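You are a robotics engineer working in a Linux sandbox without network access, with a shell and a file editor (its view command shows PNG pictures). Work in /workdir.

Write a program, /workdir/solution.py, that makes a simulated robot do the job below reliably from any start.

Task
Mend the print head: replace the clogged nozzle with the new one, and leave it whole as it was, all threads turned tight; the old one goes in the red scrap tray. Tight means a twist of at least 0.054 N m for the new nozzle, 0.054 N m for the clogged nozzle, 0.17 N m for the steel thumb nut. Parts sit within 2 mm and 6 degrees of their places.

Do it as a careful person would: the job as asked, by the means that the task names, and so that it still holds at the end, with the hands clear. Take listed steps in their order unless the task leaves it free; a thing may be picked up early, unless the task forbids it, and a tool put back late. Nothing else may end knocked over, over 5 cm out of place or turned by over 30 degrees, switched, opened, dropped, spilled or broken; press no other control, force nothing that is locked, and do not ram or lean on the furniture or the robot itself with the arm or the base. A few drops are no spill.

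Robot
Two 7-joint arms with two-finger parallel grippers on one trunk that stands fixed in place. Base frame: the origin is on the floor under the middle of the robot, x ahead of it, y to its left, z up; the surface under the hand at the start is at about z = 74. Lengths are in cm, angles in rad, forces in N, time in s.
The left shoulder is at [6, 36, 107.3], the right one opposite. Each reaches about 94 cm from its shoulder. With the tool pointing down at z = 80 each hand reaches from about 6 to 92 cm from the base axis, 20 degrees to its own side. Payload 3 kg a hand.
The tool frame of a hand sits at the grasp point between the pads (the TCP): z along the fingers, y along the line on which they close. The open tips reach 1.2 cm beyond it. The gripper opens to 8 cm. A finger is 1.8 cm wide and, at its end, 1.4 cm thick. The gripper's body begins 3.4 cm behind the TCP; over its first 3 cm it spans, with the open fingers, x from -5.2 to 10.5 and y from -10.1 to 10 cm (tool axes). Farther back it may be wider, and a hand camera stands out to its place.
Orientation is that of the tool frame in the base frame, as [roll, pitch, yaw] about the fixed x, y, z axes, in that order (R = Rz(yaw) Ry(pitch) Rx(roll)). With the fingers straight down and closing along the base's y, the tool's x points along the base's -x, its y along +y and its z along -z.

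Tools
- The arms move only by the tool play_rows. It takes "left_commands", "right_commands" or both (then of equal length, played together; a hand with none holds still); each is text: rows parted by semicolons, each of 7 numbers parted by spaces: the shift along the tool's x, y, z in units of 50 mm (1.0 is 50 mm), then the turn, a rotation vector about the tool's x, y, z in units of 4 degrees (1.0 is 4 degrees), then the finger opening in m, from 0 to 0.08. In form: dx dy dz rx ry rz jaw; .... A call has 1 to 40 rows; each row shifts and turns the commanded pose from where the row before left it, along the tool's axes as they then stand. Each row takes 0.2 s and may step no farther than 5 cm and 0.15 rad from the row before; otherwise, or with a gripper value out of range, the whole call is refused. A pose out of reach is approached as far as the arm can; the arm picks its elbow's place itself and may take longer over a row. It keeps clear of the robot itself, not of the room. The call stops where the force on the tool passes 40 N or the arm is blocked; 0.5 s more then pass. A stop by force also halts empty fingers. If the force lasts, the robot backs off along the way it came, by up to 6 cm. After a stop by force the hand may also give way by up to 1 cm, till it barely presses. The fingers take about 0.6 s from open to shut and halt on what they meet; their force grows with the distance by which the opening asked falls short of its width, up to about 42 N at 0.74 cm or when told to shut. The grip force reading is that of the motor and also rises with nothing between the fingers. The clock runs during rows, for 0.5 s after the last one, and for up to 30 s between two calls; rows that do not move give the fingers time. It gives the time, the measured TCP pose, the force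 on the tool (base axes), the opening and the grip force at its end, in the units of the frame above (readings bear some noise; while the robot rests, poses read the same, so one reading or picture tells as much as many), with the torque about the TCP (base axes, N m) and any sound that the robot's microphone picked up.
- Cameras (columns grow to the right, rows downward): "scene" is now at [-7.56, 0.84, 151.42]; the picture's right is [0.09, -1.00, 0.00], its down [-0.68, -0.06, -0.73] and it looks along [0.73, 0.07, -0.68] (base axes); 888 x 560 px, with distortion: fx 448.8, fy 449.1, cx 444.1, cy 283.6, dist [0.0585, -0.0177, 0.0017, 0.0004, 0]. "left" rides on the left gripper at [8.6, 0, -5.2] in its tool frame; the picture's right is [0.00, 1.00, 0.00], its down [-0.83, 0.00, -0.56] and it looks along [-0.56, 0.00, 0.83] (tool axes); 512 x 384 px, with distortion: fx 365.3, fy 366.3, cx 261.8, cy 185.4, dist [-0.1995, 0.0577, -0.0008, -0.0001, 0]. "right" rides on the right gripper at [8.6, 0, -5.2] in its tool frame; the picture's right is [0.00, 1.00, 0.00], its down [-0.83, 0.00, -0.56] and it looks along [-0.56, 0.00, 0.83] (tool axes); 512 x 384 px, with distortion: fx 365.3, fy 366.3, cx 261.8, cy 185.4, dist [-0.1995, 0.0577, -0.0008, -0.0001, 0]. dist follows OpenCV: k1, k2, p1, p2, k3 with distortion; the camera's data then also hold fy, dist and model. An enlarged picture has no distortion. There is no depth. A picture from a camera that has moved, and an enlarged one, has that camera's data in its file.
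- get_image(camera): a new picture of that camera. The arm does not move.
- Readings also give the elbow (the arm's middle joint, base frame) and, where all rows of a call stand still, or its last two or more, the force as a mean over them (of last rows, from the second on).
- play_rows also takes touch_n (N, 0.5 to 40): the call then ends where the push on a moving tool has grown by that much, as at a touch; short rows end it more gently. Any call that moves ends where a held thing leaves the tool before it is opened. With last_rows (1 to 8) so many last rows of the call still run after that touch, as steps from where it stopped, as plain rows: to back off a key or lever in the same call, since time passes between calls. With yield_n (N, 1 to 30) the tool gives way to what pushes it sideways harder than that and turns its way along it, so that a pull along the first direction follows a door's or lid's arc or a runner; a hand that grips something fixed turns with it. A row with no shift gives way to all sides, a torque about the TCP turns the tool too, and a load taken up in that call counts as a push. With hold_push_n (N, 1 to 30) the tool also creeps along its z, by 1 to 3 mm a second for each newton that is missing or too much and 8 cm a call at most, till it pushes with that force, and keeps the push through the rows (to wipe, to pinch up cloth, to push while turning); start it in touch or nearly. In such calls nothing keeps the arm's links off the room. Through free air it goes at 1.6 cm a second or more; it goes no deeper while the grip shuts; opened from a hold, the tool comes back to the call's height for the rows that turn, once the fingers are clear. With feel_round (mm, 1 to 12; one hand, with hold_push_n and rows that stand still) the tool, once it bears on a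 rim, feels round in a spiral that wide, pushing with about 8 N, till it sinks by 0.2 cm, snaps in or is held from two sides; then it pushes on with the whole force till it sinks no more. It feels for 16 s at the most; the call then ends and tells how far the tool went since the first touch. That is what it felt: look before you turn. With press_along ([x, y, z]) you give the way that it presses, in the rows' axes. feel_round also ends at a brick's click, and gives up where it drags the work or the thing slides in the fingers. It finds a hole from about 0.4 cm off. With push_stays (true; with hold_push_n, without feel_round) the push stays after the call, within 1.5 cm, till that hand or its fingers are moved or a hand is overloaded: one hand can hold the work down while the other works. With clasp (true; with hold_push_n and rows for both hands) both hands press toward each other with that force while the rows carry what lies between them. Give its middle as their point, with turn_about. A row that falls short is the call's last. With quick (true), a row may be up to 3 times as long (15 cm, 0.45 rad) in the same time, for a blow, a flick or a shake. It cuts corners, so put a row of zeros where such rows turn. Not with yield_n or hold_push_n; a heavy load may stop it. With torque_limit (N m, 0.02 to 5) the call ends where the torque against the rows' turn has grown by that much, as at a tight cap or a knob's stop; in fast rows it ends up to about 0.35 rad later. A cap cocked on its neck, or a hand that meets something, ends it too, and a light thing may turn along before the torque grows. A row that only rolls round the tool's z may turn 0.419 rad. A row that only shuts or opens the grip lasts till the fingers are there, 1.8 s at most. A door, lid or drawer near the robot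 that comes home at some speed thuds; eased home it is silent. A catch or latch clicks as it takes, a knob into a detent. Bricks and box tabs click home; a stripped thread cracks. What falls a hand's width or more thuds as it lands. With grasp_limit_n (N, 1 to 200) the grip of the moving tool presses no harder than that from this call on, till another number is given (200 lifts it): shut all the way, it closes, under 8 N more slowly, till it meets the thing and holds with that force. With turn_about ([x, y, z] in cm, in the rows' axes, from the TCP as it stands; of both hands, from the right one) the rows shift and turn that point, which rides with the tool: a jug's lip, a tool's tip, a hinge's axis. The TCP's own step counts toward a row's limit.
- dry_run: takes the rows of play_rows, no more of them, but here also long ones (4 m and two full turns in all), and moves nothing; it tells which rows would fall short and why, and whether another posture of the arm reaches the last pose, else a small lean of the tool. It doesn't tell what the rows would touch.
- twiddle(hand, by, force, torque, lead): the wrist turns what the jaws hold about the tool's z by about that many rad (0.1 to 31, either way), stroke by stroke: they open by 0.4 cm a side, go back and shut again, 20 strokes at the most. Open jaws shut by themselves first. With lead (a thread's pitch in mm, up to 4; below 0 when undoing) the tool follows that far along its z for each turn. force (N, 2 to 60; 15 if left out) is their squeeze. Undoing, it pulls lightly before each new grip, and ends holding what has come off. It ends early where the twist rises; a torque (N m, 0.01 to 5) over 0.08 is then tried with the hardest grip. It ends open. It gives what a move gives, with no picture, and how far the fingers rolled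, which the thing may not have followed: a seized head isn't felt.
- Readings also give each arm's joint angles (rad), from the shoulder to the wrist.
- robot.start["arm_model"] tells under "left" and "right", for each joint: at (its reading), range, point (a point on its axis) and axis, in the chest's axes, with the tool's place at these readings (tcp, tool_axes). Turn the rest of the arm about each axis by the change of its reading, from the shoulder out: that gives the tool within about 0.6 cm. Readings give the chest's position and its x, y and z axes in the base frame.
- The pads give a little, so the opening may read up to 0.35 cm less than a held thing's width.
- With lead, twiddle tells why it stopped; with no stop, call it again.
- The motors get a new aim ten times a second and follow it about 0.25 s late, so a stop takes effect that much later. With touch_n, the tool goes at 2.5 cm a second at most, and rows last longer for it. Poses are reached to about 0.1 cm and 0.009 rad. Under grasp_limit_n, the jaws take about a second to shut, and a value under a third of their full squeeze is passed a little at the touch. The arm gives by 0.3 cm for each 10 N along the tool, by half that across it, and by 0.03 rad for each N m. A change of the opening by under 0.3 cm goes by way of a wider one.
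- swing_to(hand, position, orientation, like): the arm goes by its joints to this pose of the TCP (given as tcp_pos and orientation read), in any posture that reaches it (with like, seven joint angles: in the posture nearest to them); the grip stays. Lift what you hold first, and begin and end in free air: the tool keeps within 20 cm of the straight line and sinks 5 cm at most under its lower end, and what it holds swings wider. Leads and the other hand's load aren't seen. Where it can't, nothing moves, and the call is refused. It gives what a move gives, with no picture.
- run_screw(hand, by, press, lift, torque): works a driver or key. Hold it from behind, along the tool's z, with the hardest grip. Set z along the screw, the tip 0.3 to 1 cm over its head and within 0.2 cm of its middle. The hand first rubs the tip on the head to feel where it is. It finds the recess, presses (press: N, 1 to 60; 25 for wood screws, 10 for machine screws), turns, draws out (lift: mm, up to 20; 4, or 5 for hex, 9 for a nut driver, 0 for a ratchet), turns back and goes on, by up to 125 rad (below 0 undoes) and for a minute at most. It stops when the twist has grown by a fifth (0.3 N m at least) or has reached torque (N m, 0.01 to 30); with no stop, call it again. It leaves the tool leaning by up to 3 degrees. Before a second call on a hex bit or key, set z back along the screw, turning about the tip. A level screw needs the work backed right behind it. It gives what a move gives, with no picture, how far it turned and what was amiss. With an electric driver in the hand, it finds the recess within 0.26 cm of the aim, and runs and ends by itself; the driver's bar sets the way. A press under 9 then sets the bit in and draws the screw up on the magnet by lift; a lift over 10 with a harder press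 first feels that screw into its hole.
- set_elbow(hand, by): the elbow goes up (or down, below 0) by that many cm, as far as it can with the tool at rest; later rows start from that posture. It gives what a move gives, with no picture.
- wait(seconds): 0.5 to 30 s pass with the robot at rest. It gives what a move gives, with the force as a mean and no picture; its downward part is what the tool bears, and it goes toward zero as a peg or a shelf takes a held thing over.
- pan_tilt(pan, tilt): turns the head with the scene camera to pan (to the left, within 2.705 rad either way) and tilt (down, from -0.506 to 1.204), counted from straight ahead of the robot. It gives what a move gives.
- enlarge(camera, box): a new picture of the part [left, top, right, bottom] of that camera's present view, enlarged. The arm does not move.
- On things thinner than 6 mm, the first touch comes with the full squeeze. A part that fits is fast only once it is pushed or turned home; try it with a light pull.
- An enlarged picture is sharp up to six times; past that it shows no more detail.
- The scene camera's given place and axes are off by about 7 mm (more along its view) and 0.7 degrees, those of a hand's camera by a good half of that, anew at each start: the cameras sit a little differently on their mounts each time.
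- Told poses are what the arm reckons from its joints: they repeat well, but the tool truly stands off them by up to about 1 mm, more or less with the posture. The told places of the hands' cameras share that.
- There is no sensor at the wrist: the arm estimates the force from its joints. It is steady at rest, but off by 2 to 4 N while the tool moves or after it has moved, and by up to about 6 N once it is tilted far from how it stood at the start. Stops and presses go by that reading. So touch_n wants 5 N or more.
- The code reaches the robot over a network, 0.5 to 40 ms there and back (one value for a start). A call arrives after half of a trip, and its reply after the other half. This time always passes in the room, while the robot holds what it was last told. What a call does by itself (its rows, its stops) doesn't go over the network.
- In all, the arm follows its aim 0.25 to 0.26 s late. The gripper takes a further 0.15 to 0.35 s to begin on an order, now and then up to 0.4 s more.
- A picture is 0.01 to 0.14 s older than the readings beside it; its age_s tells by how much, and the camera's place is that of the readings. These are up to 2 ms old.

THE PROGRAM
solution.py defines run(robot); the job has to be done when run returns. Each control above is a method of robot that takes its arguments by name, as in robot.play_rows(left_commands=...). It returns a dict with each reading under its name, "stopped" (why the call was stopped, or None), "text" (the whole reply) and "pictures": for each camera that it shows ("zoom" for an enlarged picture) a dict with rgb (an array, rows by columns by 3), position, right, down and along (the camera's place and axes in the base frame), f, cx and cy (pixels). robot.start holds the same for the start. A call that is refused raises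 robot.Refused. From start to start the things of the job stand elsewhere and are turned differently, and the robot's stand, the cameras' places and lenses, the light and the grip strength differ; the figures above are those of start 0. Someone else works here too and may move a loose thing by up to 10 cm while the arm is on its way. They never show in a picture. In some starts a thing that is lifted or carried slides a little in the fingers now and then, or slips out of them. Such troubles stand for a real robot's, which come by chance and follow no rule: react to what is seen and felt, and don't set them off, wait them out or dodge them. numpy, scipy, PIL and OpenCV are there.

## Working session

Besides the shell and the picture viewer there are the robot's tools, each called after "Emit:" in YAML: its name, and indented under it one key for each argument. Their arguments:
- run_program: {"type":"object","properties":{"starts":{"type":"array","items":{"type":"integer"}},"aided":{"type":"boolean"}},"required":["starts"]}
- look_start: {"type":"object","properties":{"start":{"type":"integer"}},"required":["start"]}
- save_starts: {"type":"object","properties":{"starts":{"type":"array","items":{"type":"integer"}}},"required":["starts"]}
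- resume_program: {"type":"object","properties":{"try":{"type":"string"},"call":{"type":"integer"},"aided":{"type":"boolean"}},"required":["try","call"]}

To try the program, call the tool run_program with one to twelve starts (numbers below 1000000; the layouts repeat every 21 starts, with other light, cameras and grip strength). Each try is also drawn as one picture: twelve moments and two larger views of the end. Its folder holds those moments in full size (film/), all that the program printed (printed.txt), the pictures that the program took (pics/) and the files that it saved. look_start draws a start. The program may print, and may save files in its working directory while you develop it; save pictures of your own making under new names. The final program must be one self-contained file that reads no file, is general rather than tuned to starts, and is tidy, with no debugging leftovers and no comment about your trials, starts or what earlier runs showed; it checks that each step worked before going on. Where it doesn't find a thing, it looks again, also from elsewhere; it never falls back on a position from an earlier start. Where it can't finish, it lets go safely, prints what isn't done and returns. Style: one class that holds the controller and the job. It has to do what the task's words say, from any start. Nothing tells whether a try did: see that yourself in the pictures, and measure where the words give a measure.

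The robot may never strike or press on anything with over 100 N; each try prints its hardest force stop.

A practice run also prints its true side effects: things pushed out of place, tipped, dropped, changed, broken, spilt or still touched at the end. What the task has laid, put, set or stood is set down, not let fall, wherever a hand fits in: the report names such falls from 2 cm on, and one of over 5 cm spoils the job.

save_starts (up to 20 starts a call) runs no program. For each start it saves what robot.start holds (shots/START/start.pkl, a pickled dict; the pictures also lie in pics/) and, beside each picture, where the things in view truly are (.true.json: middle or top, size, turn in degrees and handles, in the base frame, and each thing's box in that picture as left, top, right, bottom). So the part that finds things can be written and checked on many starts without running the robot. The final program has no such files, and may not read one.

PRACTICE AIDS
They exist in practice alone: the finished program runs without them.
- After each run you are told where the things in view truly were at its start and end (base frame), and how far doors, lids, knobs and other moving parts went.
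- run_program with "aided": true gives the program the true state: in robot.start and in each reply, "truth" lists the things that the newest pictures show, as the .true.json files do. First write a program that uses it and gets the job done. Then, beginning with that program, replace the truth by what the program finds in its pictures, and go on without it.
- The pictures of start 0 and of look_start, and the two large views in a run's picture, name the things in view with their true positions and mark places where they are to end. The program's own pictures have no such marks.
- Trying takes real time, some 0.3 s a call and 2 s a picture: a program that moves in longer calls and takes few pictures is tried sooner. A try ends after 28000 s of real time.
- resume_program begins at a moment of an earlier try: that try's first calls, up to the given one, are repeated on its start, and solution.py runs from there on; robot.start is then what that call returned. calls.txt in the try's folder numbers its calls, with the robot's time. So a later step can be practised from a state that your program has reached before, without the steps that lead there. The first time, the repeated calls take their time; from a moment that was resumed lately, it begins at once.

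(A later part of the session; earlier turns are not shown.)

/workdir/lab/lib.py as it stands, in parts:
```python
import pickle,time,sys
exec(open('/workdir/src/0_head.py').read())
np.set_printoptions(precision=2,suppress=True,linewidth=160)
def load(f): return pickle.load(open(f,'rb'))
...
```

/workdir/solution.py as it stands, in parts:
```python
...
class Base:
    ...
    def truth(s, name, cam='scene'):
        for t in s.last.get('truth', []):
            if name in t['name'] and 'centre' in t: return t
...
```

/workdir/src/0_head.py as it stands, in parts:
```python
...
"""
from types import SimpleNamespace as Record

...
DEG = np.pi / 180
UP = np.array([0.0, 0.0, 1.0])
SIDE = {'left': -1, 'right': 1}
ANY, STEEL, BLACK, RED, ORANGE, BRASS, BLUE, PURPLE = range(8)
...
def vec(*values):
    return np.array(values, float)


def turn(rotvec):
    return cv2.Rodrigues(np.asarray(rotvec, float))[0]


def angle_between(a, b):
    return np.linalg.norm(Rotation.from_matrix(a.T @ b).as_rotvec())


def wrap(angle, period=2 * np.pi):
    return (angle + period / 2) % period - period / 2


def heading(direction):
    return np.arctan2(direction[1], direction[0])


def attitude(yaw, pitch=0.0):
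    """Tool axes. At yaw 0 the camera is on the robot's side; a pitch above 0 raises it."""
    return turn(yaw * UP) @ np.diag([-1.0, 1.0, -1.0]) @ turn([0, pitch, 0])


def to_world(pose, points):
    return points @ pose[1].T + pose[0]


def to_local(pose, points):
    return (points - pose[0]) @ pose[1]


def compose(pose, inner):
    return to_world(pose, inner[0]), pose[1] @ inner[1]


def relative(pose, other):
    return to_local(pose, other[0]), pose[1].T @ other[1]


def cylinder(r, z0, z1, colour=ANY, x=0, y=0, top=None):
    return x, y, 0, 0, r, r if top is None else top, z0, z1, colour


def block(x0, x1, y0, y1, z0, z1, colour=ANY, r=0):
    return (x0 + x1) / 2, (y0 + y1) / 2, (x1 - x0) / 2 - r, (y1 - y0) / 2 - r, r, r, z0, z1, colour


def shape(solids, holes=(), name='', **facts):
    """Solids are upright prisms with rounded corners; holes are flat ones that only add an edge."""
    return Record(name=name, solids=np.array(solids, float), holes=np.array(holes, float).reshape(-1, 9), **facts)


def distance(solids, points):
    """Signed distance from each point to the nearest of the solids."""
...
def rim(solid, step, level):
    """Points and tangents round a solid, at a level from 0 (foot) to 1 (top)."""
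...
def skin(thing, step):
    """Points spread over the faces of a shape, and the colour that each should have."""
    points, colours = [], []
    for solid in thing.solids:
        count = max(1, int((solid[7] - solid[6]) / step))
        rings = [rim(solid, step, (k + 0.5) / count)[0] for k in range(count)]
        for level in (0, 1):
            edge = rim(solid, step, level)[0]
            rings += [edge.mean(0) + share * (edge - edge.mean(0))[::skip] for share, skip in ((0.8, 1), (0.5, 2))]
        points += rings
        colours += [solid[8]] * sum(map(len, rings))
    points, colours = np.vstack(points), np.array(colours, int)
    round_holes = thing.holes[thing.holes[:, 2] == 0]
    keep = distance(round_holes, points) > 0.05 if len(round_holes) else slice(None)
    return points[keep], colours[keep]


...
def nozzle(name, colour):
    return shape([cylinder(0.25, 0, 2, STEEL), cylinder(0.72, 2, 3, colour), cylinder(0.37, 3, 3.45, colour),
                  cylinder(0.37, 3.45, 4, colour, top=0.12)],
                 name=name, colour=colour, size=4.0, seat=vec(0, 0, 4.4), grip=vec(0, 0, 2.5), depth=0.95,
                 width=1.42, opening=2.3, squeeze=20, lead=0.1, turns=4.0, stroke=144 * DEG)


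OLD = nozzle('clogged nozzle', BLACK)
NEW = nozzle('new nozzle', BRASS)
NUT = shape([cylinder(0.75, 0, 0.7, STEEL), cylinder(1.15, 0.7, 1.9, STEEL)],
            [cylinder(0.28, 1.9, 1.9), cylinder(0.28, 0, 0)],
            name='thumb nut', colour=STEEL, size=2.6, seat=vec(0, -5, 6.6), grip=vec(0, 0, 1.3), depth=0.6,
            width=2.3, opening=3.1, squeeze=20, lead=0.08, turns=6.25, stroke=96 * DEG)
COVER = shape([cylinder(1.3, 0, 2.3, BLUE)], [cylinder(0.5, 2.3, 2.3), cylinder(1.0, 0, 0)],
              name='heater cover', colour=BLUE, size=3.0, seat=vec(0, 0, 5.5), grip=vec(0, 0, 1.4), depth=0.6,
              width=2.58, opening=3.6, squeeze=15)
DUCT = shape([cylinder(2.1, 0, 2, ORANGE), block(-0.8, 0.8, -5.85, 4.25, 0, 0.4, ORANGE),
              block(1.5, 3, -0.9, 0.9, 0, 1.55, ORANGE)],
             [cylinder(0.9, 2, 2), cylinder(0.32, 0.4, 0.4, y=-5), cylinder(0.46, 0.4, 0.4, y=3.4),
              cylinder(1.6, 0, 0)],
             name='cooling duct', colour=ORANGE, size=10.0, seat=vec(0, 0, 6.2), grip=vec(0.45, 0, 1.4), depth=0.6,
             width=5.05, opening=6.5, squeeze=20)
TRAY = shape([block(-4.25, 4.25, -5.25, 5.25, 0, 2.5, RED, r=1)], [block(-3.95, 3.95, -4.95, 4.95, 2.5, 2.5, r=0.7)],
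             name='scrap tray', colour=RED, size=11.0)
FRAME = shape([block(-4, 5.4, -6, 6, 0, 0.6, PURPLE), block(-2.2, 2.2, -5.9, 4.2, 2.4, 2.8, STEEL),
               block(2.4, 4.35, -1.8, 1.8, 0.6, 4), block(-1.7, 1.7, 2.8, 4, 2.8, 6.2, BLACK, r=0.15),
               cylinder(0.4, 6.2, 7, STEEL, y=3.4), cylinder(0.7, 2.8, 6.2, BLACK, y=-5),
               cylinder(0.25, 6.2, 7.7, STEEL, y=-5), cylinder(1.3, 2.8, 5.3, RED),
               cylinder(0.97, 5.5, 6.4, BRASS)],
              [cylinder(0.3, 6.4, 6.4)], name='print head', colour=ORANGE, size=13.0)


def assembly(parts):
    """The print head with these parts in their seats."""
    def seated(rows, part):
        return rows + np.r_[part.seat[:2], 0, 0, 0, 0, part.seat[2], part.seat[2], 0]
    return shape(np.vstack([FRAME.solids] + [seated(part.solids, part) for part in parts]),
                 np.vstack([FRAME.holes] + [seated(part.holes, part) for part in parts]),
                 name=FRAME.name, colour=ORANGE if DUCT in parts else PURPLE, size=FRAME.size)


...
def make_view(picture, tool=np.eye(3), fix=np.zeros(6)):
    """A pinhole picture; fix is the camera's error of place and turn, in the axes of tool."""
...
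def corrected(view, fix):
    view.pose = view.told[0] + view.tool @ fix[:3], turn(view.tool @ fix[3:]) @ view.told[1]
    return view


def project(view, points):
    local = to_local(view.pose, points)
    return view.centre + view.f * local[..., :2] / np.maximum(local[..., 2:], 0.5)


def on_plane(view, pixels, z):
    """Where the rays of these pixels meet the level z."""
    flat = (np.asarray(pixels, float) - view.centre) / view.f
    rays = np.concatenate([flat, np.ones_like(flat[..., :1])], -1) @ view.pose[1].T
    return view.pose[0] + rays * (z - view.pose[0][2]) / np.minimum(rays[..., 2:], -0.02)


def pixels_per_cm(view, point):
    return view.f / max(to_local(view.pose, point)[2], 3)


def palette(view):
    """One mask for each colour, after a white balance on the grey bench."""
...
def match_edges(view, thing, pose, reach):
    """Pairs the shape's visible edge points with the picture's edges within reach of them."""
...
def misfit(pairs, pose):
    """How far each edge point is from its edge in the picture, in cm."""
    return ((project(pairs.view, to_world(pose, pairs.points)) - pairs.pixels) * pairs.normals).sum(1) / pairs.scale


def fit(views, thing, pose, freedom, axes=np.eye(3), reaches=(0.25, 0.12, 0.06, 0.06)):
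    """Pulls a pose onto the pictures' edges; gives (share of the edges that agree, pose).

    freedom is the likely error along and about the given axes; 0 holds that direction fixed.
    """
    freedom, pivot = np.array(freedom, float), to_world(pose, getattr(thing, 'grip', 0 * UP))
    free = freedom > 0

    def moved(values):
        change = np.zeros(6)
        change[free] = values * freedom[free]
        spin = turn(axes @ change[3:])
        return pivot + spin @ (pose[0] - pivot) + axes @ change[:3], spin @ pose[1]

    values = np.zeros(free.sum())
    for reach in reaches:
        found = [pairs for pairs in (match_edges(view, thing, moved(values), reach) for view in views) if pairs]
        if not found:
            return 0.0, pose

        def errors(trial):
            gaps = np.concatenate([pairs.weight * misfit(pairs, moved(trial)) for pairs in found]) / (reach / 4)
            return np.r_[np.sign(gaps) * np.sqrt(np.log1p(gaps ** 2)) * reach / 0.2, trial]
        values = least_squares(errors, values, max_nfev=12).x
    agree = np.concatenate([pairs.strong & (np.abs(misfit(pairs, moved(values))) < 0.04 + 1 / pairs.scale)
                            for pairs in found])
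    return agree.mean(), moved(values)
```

View /workdir/tmp/m.png

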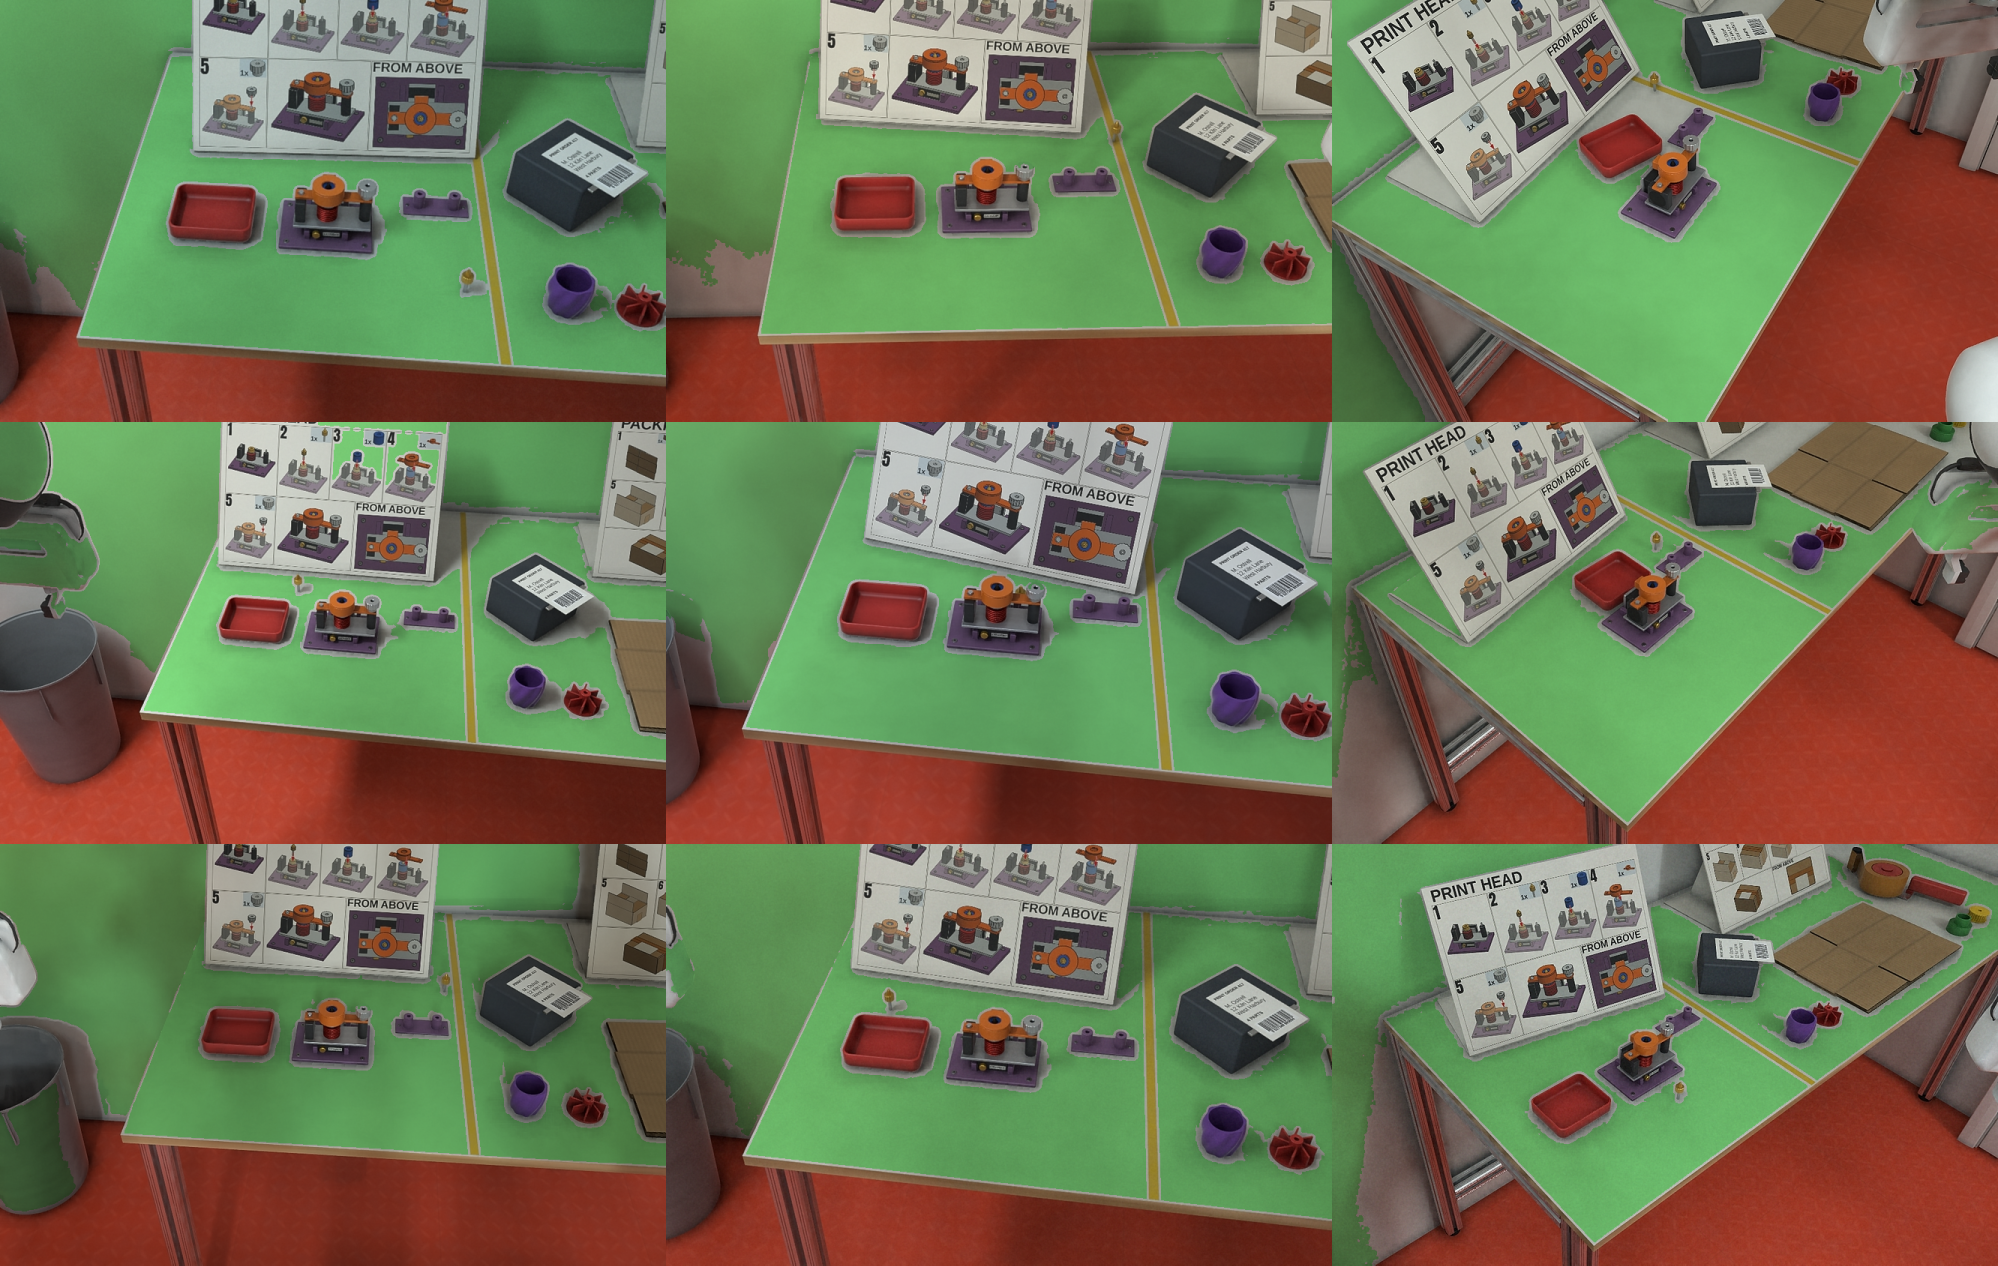

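```bash
cd /workdir/src && python3 - <<'E'
s=open('0_head.py').read()
a=s.index("TRAY = shape("); b=s.index("FRAME = shape(")
s=s[:a]+'''TRAY = shape([block(-4.3, 4.3, -5.3, 5.3, 0, 0.4, RED, r=1)]
             + [block(x - 0.15, x + 0.15, -4.9, 4.9, 0, 2.5, RED) for x in (-4.15, 4.15)]
             + [block(-3.9, 3.9, y - 0.15, y + 0.15, 0, 2.5, RED) for y in (-5.15, 5.15)],
             name='scrap tray', colour=RED, size=11.0, grip=vec(0, 0, 1.3))
'''+s[b:]
s=s.replace('''name='print head', colour=ORANGE, size=13.0)
''','''name='print head')
THINGS = {thing.name: thing for thing in (OLD, NEW, NUT, COVER, DUCT, TRAY)}
''')
s=s.replace('''name=FRAME.name, colour=ORANGE if DUCT in parts else PURPLE, size=FRAME.size)
''','''name=FRAME.name, colour=ORANGE, size=13.0, grip=vec(0, 0, 7.3))


@lru_cache(maxsize=None)
def gripper(opening):
    """The hand in its tool frame."""
    solids = [block(-1.9, 1.9, -10.1, 10.1, -4.4, -3.4), block(-3.1, 3.1, -10.1, 10.1, -11.3, -4.4),
              block(-5.2, -2.8, -2.2, 2.2, -8.2, -4.4), block(7.6, 10.5, -1.5, 1.5, -8.3, -5.1),
              cylinder(4.6, -17, -11.3), cylinder(6, -26, -17)]
    for side in (-1, 1):
        for inner, outer, z0, z1 in ((0, 1.4, -0.6, 1.2), (0.2, 2, -1.4, -0.6), (0.5, 2.7, -3.4, -1.4)):
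            solids.append(block(-0.95, 0.95, *sorted(side * (opening / 2 + vec(inner, outer))), z0, z1))
    return shape(solids)


def wire(thing, step):
    """Points along the foot, waist and top of each solid."""
    return np.vstack([rim(solid, max(step, solid[2:5].max() / 8), level)[0][::1 if solid[4] else 1]
                      for solid in thing.solids for level in (0, 0.5, 1)])


def stances(thing, upright_only=False):
    """The ways a thing may rest: pairs of (height of its grip point, rotation)."""
    turns = [turn(a * DEG * UP) for a in range(0, 180 if thing is TRAY else 360, 10)]
    round_thing = thing.size < 5
    ways = [(thing.grip[2], spin) for spin in (turns[:1] if round_thing else turns)]
    if upright_only or not hasattr(thing, 'width'):
        return ways
    if thing.colour in (STEEL, BLUE, ORANGE):
        ways += [(thing.solids[:, 7].max() - level, spin @ turn([0, np.pi, 0])) for level, spin in ways]
    if round_thing:
        ways += [(thing.width / 2, spin @ turn([0, np.pi / 2, 0])) for spin in turns]
    return ways
''')
s=s.replace("level)[0][::1 if solid[4] else 1]","level)[0]")
s=s.replace("from types import","from functools import lru_cache\nfrom types import")
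s=s.replace("to_world(pose, getattr(thing, 'grip', 0 * UP))","to_world(pose, thing.grip)")
s=s.replace('''def to_world(pose, points):''','''def pose_of(station):
    """A station is a hand's x, y, z, yaw and pitch."""
    return station[:3].copy(), attitude(*station[3:])


def raised(station, height):
    return station + vec(0, 0, height, 0, 0)


def between(start, goal, step, angle_step=0.13):
    """The stations on a straight way, without its start."""
    change = goal - start
    count = int(max(np.linalg.norm(change[:3]) / step, np.hypot(*change[3:]) / angle_step)) + 1
    return [start + change * (k + 1) / count for k in range(count)]


def to_world(pose, points):''')
s+='''

def roughness(view):
    soft = cv2.GaussianBlur(view.tone, (0, 0), 1)
    return np.sqrt(sum((cv2.Sobel(soft, -1, *order) / 4) ** 2 for order in ((1, 0), (0, 1))).sum(-1))


def plain_bench(view):
    palette(view)
    _, sat, val = view.hsv
    plain = (sat < 0.16) & (val > 0.5) & (roughness(view) < 0.45)
    return cv2.morphologyEx(plain.astype(np.uint8), cv2.MORPH_OPEN, np.ones((3, 3)))


def silhouettes(view, bodies, margin):
    mask = np.zeros(view.rgb.shape[:2], np.uint8)
    for thing, pose in bodies:
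        thickness = max(1, int(2 * margin * pixels_per_cm(view, pose[0])))
        for solid in thing.solids:
            corners = to_world(pose, np.vstack([rim(solid, 1, level)[0] for level in (0, 1)]))
            if to_local(view.pose, corners)[:, 2].min() > 1:
                hull = cv2.convexHull(np.int32(project(view, corners)))
                cv2.polylines(cv2.fillConvexPoly(mask, hull, 1), [hull], True, 1, thickness)
    return mask


def sample(view, mask, points, outside):
    pixels = np.float32(project(view, points)).reshape(-1, points.shape[-2], 2)
    return cv2.remap(mask, pixels, None, cv2.INTER_NEAREST, borderValue=outside).reshape(points.shape[:-1]) > 0


def seeds(view, thing, z):
    """Pixels at which the thing may be: patches of its colour, or for bare steel, grey patches that aren't plain."""
    mask = palette(view)[thing.colour].astype(np.uint8)
    if thing.colour == STEEL:
        mask &= roughness(view) > 0.45
        mask &= cv2.erode(np.uint8((view.hsv[1] < 0.35) & (view.hsv[2] > 0.3)), np.ones((7, 7)))
        mask &= 1 - silhouettes(view, view.blockers, 0.2)
        mask = cv2.morphologyEx(mask, cv2.MORPH_CLOSE, np.ones((5, 5)))
    elif thing.colour == BLACK:
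        mask = np.uint8((view.hsv[2] < 0.45) & (view.hsv[1] > 0.25) & (wrap(view.hsv[0] - 25, 360) ** 2 < 25 ** 2))
    count, labels, stats, centres = cv2.connectedComponentsWithStats(mask)
    found = []
    for k in range(1, count):
        size = thing.size * pixels_per_cm(view, on_plane(view, centres[k], z))
        if not 0.015 < stats[k, 4] / size ** 2 < 6:
            continue
        if stats[k, 2:4].max() < 1.4 * size:
            found.append(centres[k])
            continue
        pixels = np.argwhere(labels == k)[:, ::-1]
        cells = (pixels // (0.6 * size)) @ [1, 1000]
        found += [pixels[cells == cell].mean(0) for cell in np.unique(cells) if (cells == cell).sum() > 0.02 * size ** 2]
    return found


def knurl(view, part, pose):
    """The light and dark of the teeth on the side of a part that faces the camera, by their bearing."""
    solid = part.solids[1]
    bearings = np.round(heading(view.pose[0] - pose[0]) / (10 * DEG)) * 10 * DEG + np.arange(-50, 51) * DEG
    ring = solid[4] * np.c_[np.cos(bearings), np.sin(bearings), 0 * bearings]
    points = pose[0] + ring + (solid[6] + np.linspace(0.2, 0.8, 12)[:, None, None] * (solid[7] - solid[6])) * UP
    shade = cv2.remap(view.tone, np.float32(project(view, points)), None, cv2.INTER_LINEAR).mean((0, 2))
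    return (shade * np.hanning(len(shade))) @ np.exp(1j * part.teeth * bearings) / len(shade)
'''
s=s.replace("stroke=144 * DEG)","stroke=135 * DEG, teeth=12, wrench=30,\n                 entry=2.0)")
s=s.replace("stroke=96 * DEG)","stroke=101 * DEG, teeth=16, wrench=40,\n            entry=1.1)")
s=s.replace("opening=3.6, squeeze=15)","opening=3.6, squeeze=15, lead=0, turns=0, entry=2.9)")
s=s.replace("opening=6.5, squeeze=20)","opening=6.5, squeeze=20, lead=0, turns=0, entry=2.2)")
open('0_head.py','w').write(s)
E
cat > 1_motion.py <<'E'


class Repair:
    """The controller of both arms, what it knows of the bench, and the job."""

    def __init__(self, robot):
        self.robot, self.now = robot, robot.start
        self.lenses = {name: make_view(picture) for name, picture in robot.start['pictures'].items()}
        self.mounts = {hand: relative(self.tool(hand), self.lenses[hand].pose) for hand in SIDE}
        self.fixes = {name: np.zeros(6) for name in self.lenses}
        self.aim = {hand: self.tool(hand) for hand in SIDE}
        self.jaw = {hand: min(self.width(hand), 8.0) for hand in SIDE}
        self.hand = None                        # the hand that is at work
        self.main = None                        # the hand that turns the threads
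        self.calibrated = set()
        self.head = vec(0, 0, BENCH), np.eye(3)
        self.mounted = [OLD, COVER, DUCT, NUT]
        self.lies = {}                          # name: pose of each loose thing
        self.held = None                        # the part in the hand and its pose in the tool frame
        self.chart = None                       # free bench and heights of unknown things

    # ------------------------------------------------------------ moving

    def tool(self, hand=None):
        hand = hand or self.hand
        return (vec(*self.now[hand + '_tcp_pos']),
                Rotation.from_euler('xyz', self.now[hand + '_orientation']).as_matrix())

    def width(self, hand=None):
        return self.now[(hand or self.hand) + '_gripper_width']

    def shoulder(self, hand):
        return vec(*self.now['chest position']) + vec(6, -36 * SIDE[hand], 0)

    def unwound(self, hand, position, yaw):
        """The yaw within half a turn of the middle of the wrist's range, and how far from it."""
        middle = heading(position - self.shoulder(hand)) + 50 * DEG * SIDE[hand]
        return middle + wrap(yaw - middle), abs(wrap(yaw - middle))

    def station(self):
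        position, axes = self.aim[self.hand]
        yaw = self.unwound(self.hand, position, heading(axes[:, 1]) - np.pi / 2)[0]
        return np.r_[position, yaw, np.arctan2(axes[2, 0], -axes[2, 2])]

    def spare_reach(self, hand, station):
        position, axes = pose_of(station)
        arm = (position - 20.7 * axes[:, 2] - self.shoulder(hand)) @ axes
        return 71.9 - np.hypot(arm[2], np.hypot(*arm[:2]) - 8.8)

    def play(self, stations, jaws=None, **options):
        """One row for each station; tells whether all were played."""
        rows = []
        for station, jaw in zip(stations, jaws or [self.jaw[self.hand]] * len(stations)):
            shift, spin = relative(self.aim[self.hand], pose_of(station))
            numbers = np.r_[shift / 5, Rotation.from_matrix(spin).as_rotvec() / (4 * DEG), jaw / 100]
            rows.append(' '.join('%.5f' % number for number in numbers.round(5) + 0.0))
            self.aim[self.hand], self.jaw[self.hand] = pose_of(station), jaw
        for first in range(0, len(rows), 40):
            self.now = self.robot.play_rows(**{self.hand + '_commands': ';'.join(rows[first:first + 40])}, **options)
            if self.now['stopped']:
                self.aim[self.hand] = self.tool()
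                return False
        return True

    def glide(self, goal, step=3.0, **options):
        return self.play(between(self.station(), goal, step), **options)

    def believe_reading(self, gain=0.8):
        """Moves the aim toward the reading, so that the next row makes up for the arm's lag."""
        aim, (position, axes) = self.aim[self.hand], self.tool()
        spin = Rotation.from_matrix(aim[1].T @ axes).as_rotvec()
        self.aim[self.hand] = aim[0] + gain * (position - aim[0]), aim[1] @ turn(gain * spin)

    def settle(self, goal, within=0.035):
        for _ in range(3):
            position, axes = self.tool()
            if np.linalg.norm(position - goal[:3]) < within and angle_between(axes, attitude(*goal[3:])) < within / 5:
                break
            self.believe_reading()
            self.glide(goal)

    def lower(self, goal, touch=6):
        """Goes down until the goal or a touch, and gives the height that was left."""
        for _ in range(3):
            before = self.tool()[0][2]
            if self.glide(goal, 0.25 if before - goal[2] < 1.5 else 0.5, touch_n=touch):
                break
            if before - self.tool()[0][2] < 0.1 or self.tool()[0][2] - goal[2] < 0.6:
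                break
        return self.tool()[0][2] - goal[2]

    def set_jaw(self, opening, force=None):
        self.play([self.station()], [opening], **({'grasp_limit_n': force} if force else {}))

    def take_over(self, hand):
        """Puts this hand to work, after the other has gone out of the way."""
        if self.hand not in (None, hand):
            self.rest()
        self.hand = hand

    def rest(self):
        self.travel(np.r_[self.shoulder(self.hand) + vec(32, -4 * SIDE[self.hand], 3), 0, 0])

    # ------------------------------------------------------------ keeping clear

    def bodies(self, without=None):
        head = [(assembly([part for part in self.mounted if part is not without]), self.head)] if self.chart else []
        return head + [(THINGS[name], pose) for name, pose in self.lies.items() if THINGS[name] is not without]

    def obstacles(self, opening, without=None, load=False):
        hand, bodies = gripper(round(opening, 1)), self.bodies(without)
        points = wire(hand, 0.5)
        if load and self.held:
            points = np.vstack([points, to_world(self.held.pose, wire(self.held.part, 0.5))])
        cloud = np.vstack([to_world(pose, wire(thing, 0.3)) for thing, pose in bodies] or [0 * UP])
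        return Record(hand=hand, points=points, bodies=bodies, cloud=cloud)

    def room(self, station, obstacles):
        """The gaps from the hand to the known things, to the bench, and to what the chart holds."""
        pose = pose_of(station)
        points = to_world(pose, obstacles.points)
        low = points[points[:, 2] < self.head[0][2] + 11]
        gaps = [3.0]
        if len(low):
            near = obstacles.cloud[np.linalg.norm(obstacles.cloud - pose[0], axis=1) < 14]
            gaps += [distance(obstacles.hand.solids, to_local(pose, near)).min(initial=3)]
            gaps += [distance(thing.solids, to_local(place, low)).min() for thing, place in obstacles.bodies]
        above = points[:, 2] - self.head[0][2]
        heights = self.heights(points)
        return min(gaps), above.min(), ((above - heights) / 2)[heights > 0].min(initial=3)

    def choose(self, options, obstacles):
        """The best of (cost, hand, station, extra) once the want of room and reach is added to the cost."""
        best, least = None, np.inf
        for cost, hand, station, extra in sorted(options, key=lambda option: option[0]):
            if cost >= least:
                break
            station[3], twist = self.unwound(hand, station[:3], station[3])
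            spare = self.spare_reach(hand, station)
            cost += 0.3 * max(0, 1.5 - spare) + 3 * max(0, twist - 2.3)
            if spare < -0.3 or twist > 155 * DEG or cost >= least:
                continue
            known, bench, charted = self.room(station, obstacles)
            cost += 5 * max(0, 0.9 - known) ** 2 + 0.7 * max(0, 1.5 - charted)
            if known > 0.08 and bench > 0.08 and cost < least:
                best, least = Record(hand=hand, station=station, extra=extra, cost=cost), cost
        return best

    def travel(self, goal):
        """Goes to a station by the lowest way that is clear, turning the hand where there is room for it."""
        start, obstacles = self.station(), self.obstacles(self.width(), load=True)

        def gap(station):
            known, bench, charted = self.room(station, obstacles)
            return min(known, bench + 0.5, charted + 0.5, self.spare_reach(self.hand, station) + 1.5, 1.5)

        routes = [[goal]]
        for back in (0, 6, 14):
            for height in (0, 3, 7, 13):
                level = max(start[2], goal[2], min(max(start[2], goal[2]), self.head[0][2] + 16) + height)
                ends = [np.r_[end[:2], level, end[3:]] for end in (start, goal)]
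                hub = min(ends, key=lambda end: np.linalg.norm(end[:2] - self.shoulder(self.hand)[:2]))[:3]
                hub = hub + back * turn(heading(self.shoulder(self.hand) - hub) * UP)[:, 0]
                routes.append([ends[0], np.r_[hub, start[3:]], np.r_[hub, goal[3:]], ends[1], goal])
        wanted, best = min(gap(start), gap(goal)) - 0.1, (-np.inf, None)
        for route in routes:
            legs = [(a, b) for a, b in zip([start] + route, route) if np.abs(a - b).max() > 1e-6]
            worst = min((gap(station) for leg in legs for station in between(*leg, 1.5, 0.15)), default=np.inf)
            if worst > best[0] + 0.05:
                best = worst, legs
            if worst >= wanted:
                break
        way = [station for leg in best[1] for station in between(*leg, 2.0 if self.held else 4.0)]
        if way and not self.play(way):
            return False
        self.settle(goal, 0.15)
        return True

    def heights(self, points):
        """How high unknown things may stand above the bench at these places."""
        if self.chart is None:
            return np.zeros(len(points))
        offset = points - self.chart.view.pose[0]
        rows = np.interp(heading(offset.T), self.chart.bearings, np.arange(len(self.chart.bearings)))
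        columns = np.interp(np.hypot(*offset.T[:2]), self.chart.ranges, np.arange(len(self.chart.ranges)))
        return self.chart.heights[rows.round().astype(int), columns.round().astype(int)]

    def draw_chart(self, view):
        """Marks the free bench; what else the head camera sees is given the greatest height its outline allows."""
        eye, z = view.pose[0], self.head[0][2]
        known = [(assembly(self.mounted), self.head)] + [(THINGS[name], pose) for name, pose in self.lies.items()]
        flat = cv2.dilate(np.uint8(palette(view)[BRASS]), np.ones((9, 9)))
        plain = plain_bench(view)
        _, labels, stats, _ = cv2.connectedComponentsWithStats(plain | flat | silhouettes(view, known, 0.9), None, 4)
        large = stats[:, 4] > 150 * pixels_per_cm(view, self.head[0]) ** 2
        clear = np.uint8(large[labels] & (labels > 0))
        clear = cv2.morphologyEx(cv2.dilate(clear, np.ones((5, 5))), cv2.MORPH_CLOSE, np.ones((7, 7)))
        bearings, ranges = np.arange(-70, 70, 0.25) * DEG, np.arange(35, 140, 0.4)
        ground = eye * [1, 1, 0] + z * UP + np.stack([np.outer(np.cos(bearings), ranges), np.outer(np.sin(bearings), ranges),
                                                      np.zeros((len(bearings), len(ranges)))], -1)
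        free = sample(view, clear, ground, 1)
        front = np.maximum.accumulate(np.where(free & sample(view, clear, ground, 0), ranges, 0), 1)
        back = np.minimum.accumulate(np.where(sample(view, clear, ground, 0), ranges, 1e4)[:, ::-1], 1)[:, ::-1]
        heights = np.minimum(2.2 * (ranges - front), (eye[2] - z) * (1 - ranges / back)) * (front > 0) * ~free
        self.chart = Record(view=view, bare=plain & clear, bearings=bearings, ranges=ranges,
                            heights=np.minimum(heights, 30))

    def floor(self, point):
        """The height above the bench of what would bear a thing at this place."""
        level = 0.0
        supports = [(FRAME.solids[:3], self.head)] + [(TRAY.solids[:1], pose) for name, pose in self.lies.items()
                                                      if name == TRAY.name]
        for solids, pose in supports:
            for solid in solids:
                if distance(solid[None], np.r_[to_local(pose, point)[:2], solid[7]]) <= 0.01:
                    level = max(level, solid[7])
        return level
E
cat > 2_see.py <<'E'

    # ------------------------------------------------------------ seeing

    def look(self, camera, point=None, half=0.0):
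        """An enlarged picture that reaches half cm to each side of the point; without a point, the whole view."""
        lens = self.lenses[camera]
        size = vec(*lens.rgb.shape[1::-1])
        centre, extent = size / 2, size / 2
        if point is not None:
            if camera in SIDE:
                lens.tool, lens.told = self.tool(camera)[1], compose(self.tool(camera), self.mounts[camera])
            corrected(lens, self.fixes[camera])
            extent = size / 2 * np.clip(half * pixels_per_cm(lens, point) / (size[0] / 2), 1 / 6, 1)
            centre = np.clip(project(lens, point), extent, size - extent)
        box = np.r_[np.maximum(centre - extent, 0), np.minimum(centre + extent, size)]
        picture = list(self.robot.enlarge(camera=camera, box=box.round(1).tolist())['pictures'].values())[0]
        view = make_view(picture, self.tool(camera)[1] if camera in SIDE else np.eye(3), self.fixes[camera])
        if camera in SIDE:
            view.blockers = [(gripper(round(self.width(camera), 1)), self.tool(camera))]
        return view

    def behind(self, view, bodies):
        """The same view, with these bodies also in the way."""
        return Record(**dict(vars(view), blockers=view.blockers + bodies))

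    def scan(self, view, thing, upright_only=False):
        """Where the thing may be in this view: (score, pose), the best first."""
        view, bench = self.behind(view, self.bodies(thing)), self.head[0][2]
        ways, found = stances(thing, upright_only), []
        for pixel in seeds(view, thing, bench + thing.grip[2]):
            for level in (0, 0.4, 0.6, 2.8, 4) if self.chart and thing.size < 5 else (0,):
                poses = [(on_plane(view, pixel, bench + level + height) - spin @ thing.grip, spin)
                         for height, spin in ways]
                spots = np.array([to_world(pose, thing.grip) for pose in poses])
                if min(np.linalg.norm((spots[0] - self.shoulder(hand))[:2]) for hand in SIDE) > 98:
                    break
                poses = [pose for pose, spot in zip(poses, spots) if thing.size > 5 or not self.chart
                         or abs(self.floor(spot) - level) < 0.1]
                if poses and self.heights(spots[:1])[0] < 12:
                    found.append(search(view, thing, poses, 0.35 * thing.size))
        return sorted(found, key=lambda item: -item[0])

    def spot(self, camera, view, thing, upright_only=False):
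        """Takes a closer picture of each likely place in the view, and gives the pose of the thing or None."""
        tried, best = [], (LIKELY, None)
        for score, pose in self.scan(view, thing, upright_only):
            centre = to_world(pose, thing.grip)
            if score < LIKELY / 3 or len(tried) == 5 or best[0] > SURE:
                break
            if all(np.linalg.norm(centre - other) > thing.size / 2 for other in tried):
                tried.append(centre)
                close = self.scan(self.look(camera, centre, 2 + 1.3 * thing.size), thing, upright_only)
                best = max([best] + close[:1], key=lambda item: item[0])
        return best[1]

    def overview(self):
        """The whole work place from the head camera, with the arms out of the way."""
        if self.hand:
            self.rest()
        return self.look('scene', self.head[0], 48)

    def find_head(self):
        for hand in SIDE:
            self.hand = hand
            self.rest()
        self.hand = None
        head, (pan, tilt) = assembly(self.mounted), self.now['head pan, tilt']
        for swing in (0, 0.5, -0.5):
            if swing:
                self.now = self.robot.pan_tilt(pan=pan + swing, tilt=tilt)
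                self.lenses['scene'] = make_view(self.robot.get_image(camera='scene')['pictures']['scene'])
            lens = self.lenses['scene']
            found = [pose for score, pose in self.scan(self.look('scene', on_plane(lens, lens.centre, BENCH), 70), head)
                     if score > 0.15]
            for pose in sorted(found, key=lambda pose: np.linalg.norm(pose[0][:2])):
                view = self.look('scene', pose[0], 48)
                score, pose = search(view, head, [(pose[0], turn(a * DEG * UP) @ pose[1]) for a in range(-15, 16, 5)], 2)
                if score > 0.22:
                    self.head = fit([view], head, pose, (1, 1, 0, 0, 0, 0.2), reaches=(0.6, 0.3, 0.15))[1]
                    return view
        raise RuntimeError('the print head was not found')

    def survey(self):
        """Finds the head and the loose things, chooses the main hand and calibrates it."""
        view = self.find_head()
        self.draw_chart(view)
        for thing in (TRAY, NEW):
            pose = self.spot('scene', view, thing, upright_only=True)
            if pose:
                self.lies[thing.name] = pose
        self.draw_chart(view)
        self.main = max(SIDE, key=lambda hand: min(self.spare_reach(hand, np.r_[to_world(self.head, seat + 3 * UP), 0, 0])
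                                                   for seat in (NEW.seat, NUT.seat)))
        rough = self.head[0]
        self.calibrate(self.main)
        self.touch_head()
        shift = self.head[0] - rough
        self.fixes['scene'][:3] = shift
        self.lies = {name: (position + shift, axes) for name, (position, axes) in self.lies.items()}
        self.draw_chart(corrected(view, self.fixes['scene']))

    def calibrate(self, hand):
        """Sees the head from four sides, and finds both its pose and the hand camera's error from that."""
        self.take_over(hand)
        self.set_jaw(4.0)
        head, views, poses = assembly(self.mounted), [], []
        for bearing in (0, -70, 90, 175):
            middle = to_world(self.head, vec(0, -2, 13.5 if views else 17))
            outward = turn(heading(middle - self.shoulder(hand)) * UP)[:, 0]
            station = np.r_[middle, heading(outward) + bearing * DEG * SIDE[hand], 0]
            station[:3] -= outward * max(0 if views else 3, 1 - self.spare_reach(hand, station))
            self.travel(station)
            view = self.look(hand, to_world(self.head, vec(0, -1, 6)), 8.5 if views else 14)
            score, pose = search(view, head, [(self.head[0], turn(a * DEG * UP) @ self.head[1]) for a in (0, -6, 6)],
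                                 2.5 if views else 6)
            share, pose = fit([view], head, pose, (1, 1, 1, 0.02, 0.02, 0.1), reaches=(0.6, 0.4, 0.2, 0.1))
            if score > 0.15 and share > 0.3:
                if not views and not self.calibrated:
                    self.head = pose[0] * [1, 1, 0] + self.head[0][2] * UP, turn(heading(pose[1][:, 0]) * UP)
                views.append(view)
                poses.append(pose)
        if len(views) < 3:
            raise RuntimeError('the print head could not be measured')

        def place(values):
            return np.r_[values[6:8], self.head[0][2]], turn(values[8] * UP)

        values = np.r_[np.zeros(6), self.head[0][:2], heading(self.head[1][:, 0])]
        for reach in (0.1, 0.12, 0.06, 0.06):
            found = [match_edges(view, head, pose, reach) for view, pose in zip(views, poses)]

            def errors(trial):
                for view in views:
                    corrected(view, trial[:6])
                gaps = [pairs.weight * misfit(pairs, place(trial)) / 0.02 for pairs in found]
                return np.concatenate(gaps + [trial[:3] / 0.5, trial[3:6] / 0.005])
            values = least_squares(errors, values, x_scale='jac').x
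            values = least_squares(errors, values, x_scale='jac', loss='cauchy').x
            errors(values)
            poses = [place(values)] * len(views)
        self.fixes[hand], self.head = values[:6], place(values)
        self.calibrated.add(hand)

    def touch_head(self):
        """Touches the top of the nut to learn the height of the head, which pictures alone leave open."""
        top = to_world(self.head, NUT.seat + NUT.solids[:, 7].max() * UP)
        station = np.r_[top + 1.2 * UP, self.stroke_middle(NUT), 0]
        station[:3] -= turn(heading(top - self.shoulder(self.hand)) * UP)[:, 0] * 0.4
        self.set_jaw(0.3)
        self.travel(raised(station, 2))
        rise = self.lower(raised(station, -1.5), 5) - 1.5
        self.glide(raised(station, rise + 2))
        if rise < -1.3:
            raise RuntimeError('the thumb nut was not where it was seen')
        self.head = self.head[0] + rise * UP, self.head[1]
        self.fixes[self.hand][2] -= rise

    def check_head(self, view):
        """Corrects the head's place for the arm's present posture; tells whether it was seen."""
        if self.held:
            view = self.behind(view, [(self.held.part, compose(self.tool(), self.held.pose))])
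        share, pose = fit([view], assembly(self.mounted), self.head, (0.05, 0.05, 0, 0, 0, 0.002), reaches=(0.2, 0.1, 0.06))
        if share > 0.25:
            self.head = pose
        return share > 0.25

    def check_load(self, view):
        """Measures how the part sits between the fingers; tells whether it is still there."""
        part, tool = self.held.part, self.tool()
        if abs(self.width() - part.width) < 0.4:
            share, pose = fit([view], part, compose(tool, self.held.pose), (0.1, 0.05, 0.1, 0.01, 0.04, 0.02 * (part is DUCT)),
                              tool[1], (0.15, 0.1, 0.06))
            self.held.pose = relative(tool, pose)
            return True
        return False

    def close_look(self, part, pose, radius, earlier=()):
        """Looks at a loose thing where it is thought to be; gives its pose or None, and the view."""
        view = self.behind(self.look(self.hand, to_world(pose, part.grip), radius + 1.5 + 0.6 * part.size), self.bodies(part))
        pivot = to_world(pose, part.grip)
        level = part.size < 5 and abs(pose[1][2, 2]) > 0.95
        spins = [turn(a * DEG * UP) for a in ((0,) if level else (0, -7, 7, -14, 14))]
        score, pose = search(view, part, [(pivot + spin @ (pose[0] - pivot), spin @ pose[1]) for spin in spins], radius)
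        share, pose = fit([view], part, pose, (0.3, 0.3, 0, 0, 0, 0 if level else 0.1))
        return (pose if score > LIKELY and share > 0.3 else None), view

    def find(self, thing):
        """Looks for a thing that is not where it was: from where the hand is, from the head, then from all over."""
        last = self.lies.pop(thing.name, None)
        pose = self.spot(self.hand, self.look(self.hand), thing) if last else None
        if pose is None:
            pose = self.spot('scene', self.overview(), thing)
        if pose is None:
            raise RuntimeError('the %s was not found' % thing.name)
        self.lies[thing.name] = pose
E
cat > 3_job.py <<'E'

    # ------------------------------------------------------------ handling

    def seat(self, part, rise=0.0):
        return to_world(self.head, part.seat + rise * UP), self.head[1]

    def grasps(self, part, pose, hands, plain=False):
        """The ways to take a part, as options for choose; their extra is the pitch at which it would stand upright."""
        axis, centre = pose[1][:, 2], to_world(pose, part.grip)
        if part is DUCT:
            yaws = heading(pose[1][:, 0]) + vec(90, -90) * DEG
        elif abs(axis[2]) > 0.98:
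            yaws = np.arange(0, 360, 5) * DEG
        else:
            yaws = heading(axis) + vec(0, 180) * DEG
        holds = [(0, 0)] if plain else [(0, 0), (0, 0.3), (0.45, 0), (-0.45, 0), (0.45, 0.3), (-0.45, 0.3)]
        options = []
        for yaw in yaws:
            for pitch in (0,) if plain else np.arange(-40, 50, 5) * DEG:
                axes = attitude(yaw, pitch)
                upright = np.arctan2(axis @ axes[:, 0], -axis @ axes[:, 2])
                cost = (0.8 * (abs(upright) > 0.05) + abs(upright) + 0.2 * abs(pitch)
                        + 8 * max(0, abs(upright) - 50 * DEG))
                for hand in hands:
                    twist = self.unwound(hand, centre, yaw)[1]
                    for aside, out in holds:
                        station = np.r_[centre - axes @ vec(aside, 0, part.depth + out), yaw, pitch]
                        options.append((cost + 0.1 * twist + abs(aside) + 2 * out + 2.5 * (hand != self.main),
                                        hand, station, upright))
        return options

    def placings(self, position, lean=0.0, bearing=None):
        """The ways to hold the part in the hand upright at a position, as options for choose."""
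        offset, axes = self.held.pose
        pitch = np.arctan2(axes[0, 2], -axes[2, 2]) + lean
        yaws = np.arange(0, 360, 10) * DEG
        if bearing is not None:
            yaws = [bearing - heading(attitude(0, pitch) @ axes[:, 0])]
        now = self.station()[3]
        return [(0.1 * abs(self.unwound(self.hand, position, yaw)[0] - now), self.hand,
                 np.r_[position - attitude(yaw, pitch) @ offset, yaw, pitch], lean) for yaw in yaws]

    def close_on(self, part, pose):
        """Shuts the fingers on a part that rests in this pose; tells whether they hold it."""
        self.set_jaw(0.0, part.squeeze)
        if abs(self.width() - part.width) > 0.25:
            return False
        self.note_load(part, pose)
        return True

    def note_load(self, part, pose):
        tool = self.tool()
        centred = pose[0] - tool[1][:, 1] * to_local(tool, to_world(pose, part.grip))[1], pose[1]
        view = self.look(self.hand, to_world(pose, part.grip), 2.5 + 0.4 * part.size)
        pose = fit([view], part, centred, (0.15, 0.15, 0, 0.01, 0.01, 0.05 * (part is DUCT)))[1]
        self.held = Record(part=part, pose=relative(tool, pose))
        self.lies.pop(part.name, None)

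    def let_go(self, opening=None):
        """Opens the fingers and leaves upward; notes where the part is."""
        part, pose = self.held.part, compose(self.tool(), self.held.pose)
        self.set_jaw(opening or part.opening)
        self.held = None
        self.glide(raised(self.station(), 3), 0.75)
        return pose

    def lost(self):
        """Notes that the part has left the fingers."""
        self.lies[self.held.part.name] = compose(self.tool(), self.held.pose)
        self.held = None

    def pick_up(self, part):
        """Takes a loose part from wherever it is; tells whether the hand holds it."""
        if part.name not in self.lies:
            self.find(part)
        plan = None
        for height, radius in ((8, 2.5), (3.5, 0.8)):
            options = self.grasps(part, self.lies[part.name], SIDE)
            if plan:
                options = [(cost + 0.5 * np.abs(wrap(station[3:] - plan.station[3:])).sum(), hand, station, extra)
                           for cost, hand, station, extra in options if hand == plan.hand]
            plan = self.choose(options, self.obstacles(part.opening, part))
            if plan is None:
                raise RuntimeError('there is no room to take the %s' % part.name)
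            if plan.hand not in self.calibrated:
                self.calibrate(plan.hand)
            self.take_over(plan.hand)
            self.set_jaw(part.opening)
            self.travel(raised(plan.station, height))
            before = self.lies[part.name]
            pose = self.close_look(part, before, radius)[0]
            if pose is None:
                self.find(part)
                return False
            self.lies[part.name] = pose
        station = plan.station + np.r_[to_world(pose, part.grip) - to_world(before, part.grip),
                                       wrap(heading(pose[1][:, 0] + pose[1][:, 2]) - heading(before[1][:, 0] + before[1][:, 2])), 0]
        self.settle(raised(station, 3.5), 0.05)
        if self.lower(station, 7) < 0.15:
            self.settle(station)
            if self.close_on(part, pose):
                self.glide(raised(station, 3), 0.75)
                return True
        self.set_jaw(part.opening)
        self.glide(raised(station, 4), 1.0)
        return False

    def lower_load(self, station):
        """Carries the part over a station and lowers it till it touches; tells whether it did so about there."""
        if not self.travel(raised(station, 1.5)) or abs(self.width() - self.held.part.width) > 0.4:
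            return False
        return abs(self.lower(raised(station, -0.6), 5) - 0.6) < 0.55

    def park(self):
        """Stands the part in the hand on a free piece of the bench."""
        part, options = self.held.part, []
        circle = np.array([turn(a * DEG * UP)[:, 0] for a in range(0, 360, 15)])
        ring = np.vstack([circle * share * (part.size / 2 + 4) for share in (0, 0.3, 0.6, 0.8, 1)])
        for x, y in np.ndindex(25, 25):
            spot = to_world(self.head, vec(2 * x - 24, 2 * y - 24, 0))
            nearest = min(np.linalg.norm((pose[0] - spot)[:2]) - thing.size / 2 for thing, pose in self.bodies())
            if nearest > part.size / 2 + 3.5 and sample(self.chart.view, self.chart.bare, spot + ring, 0).all():
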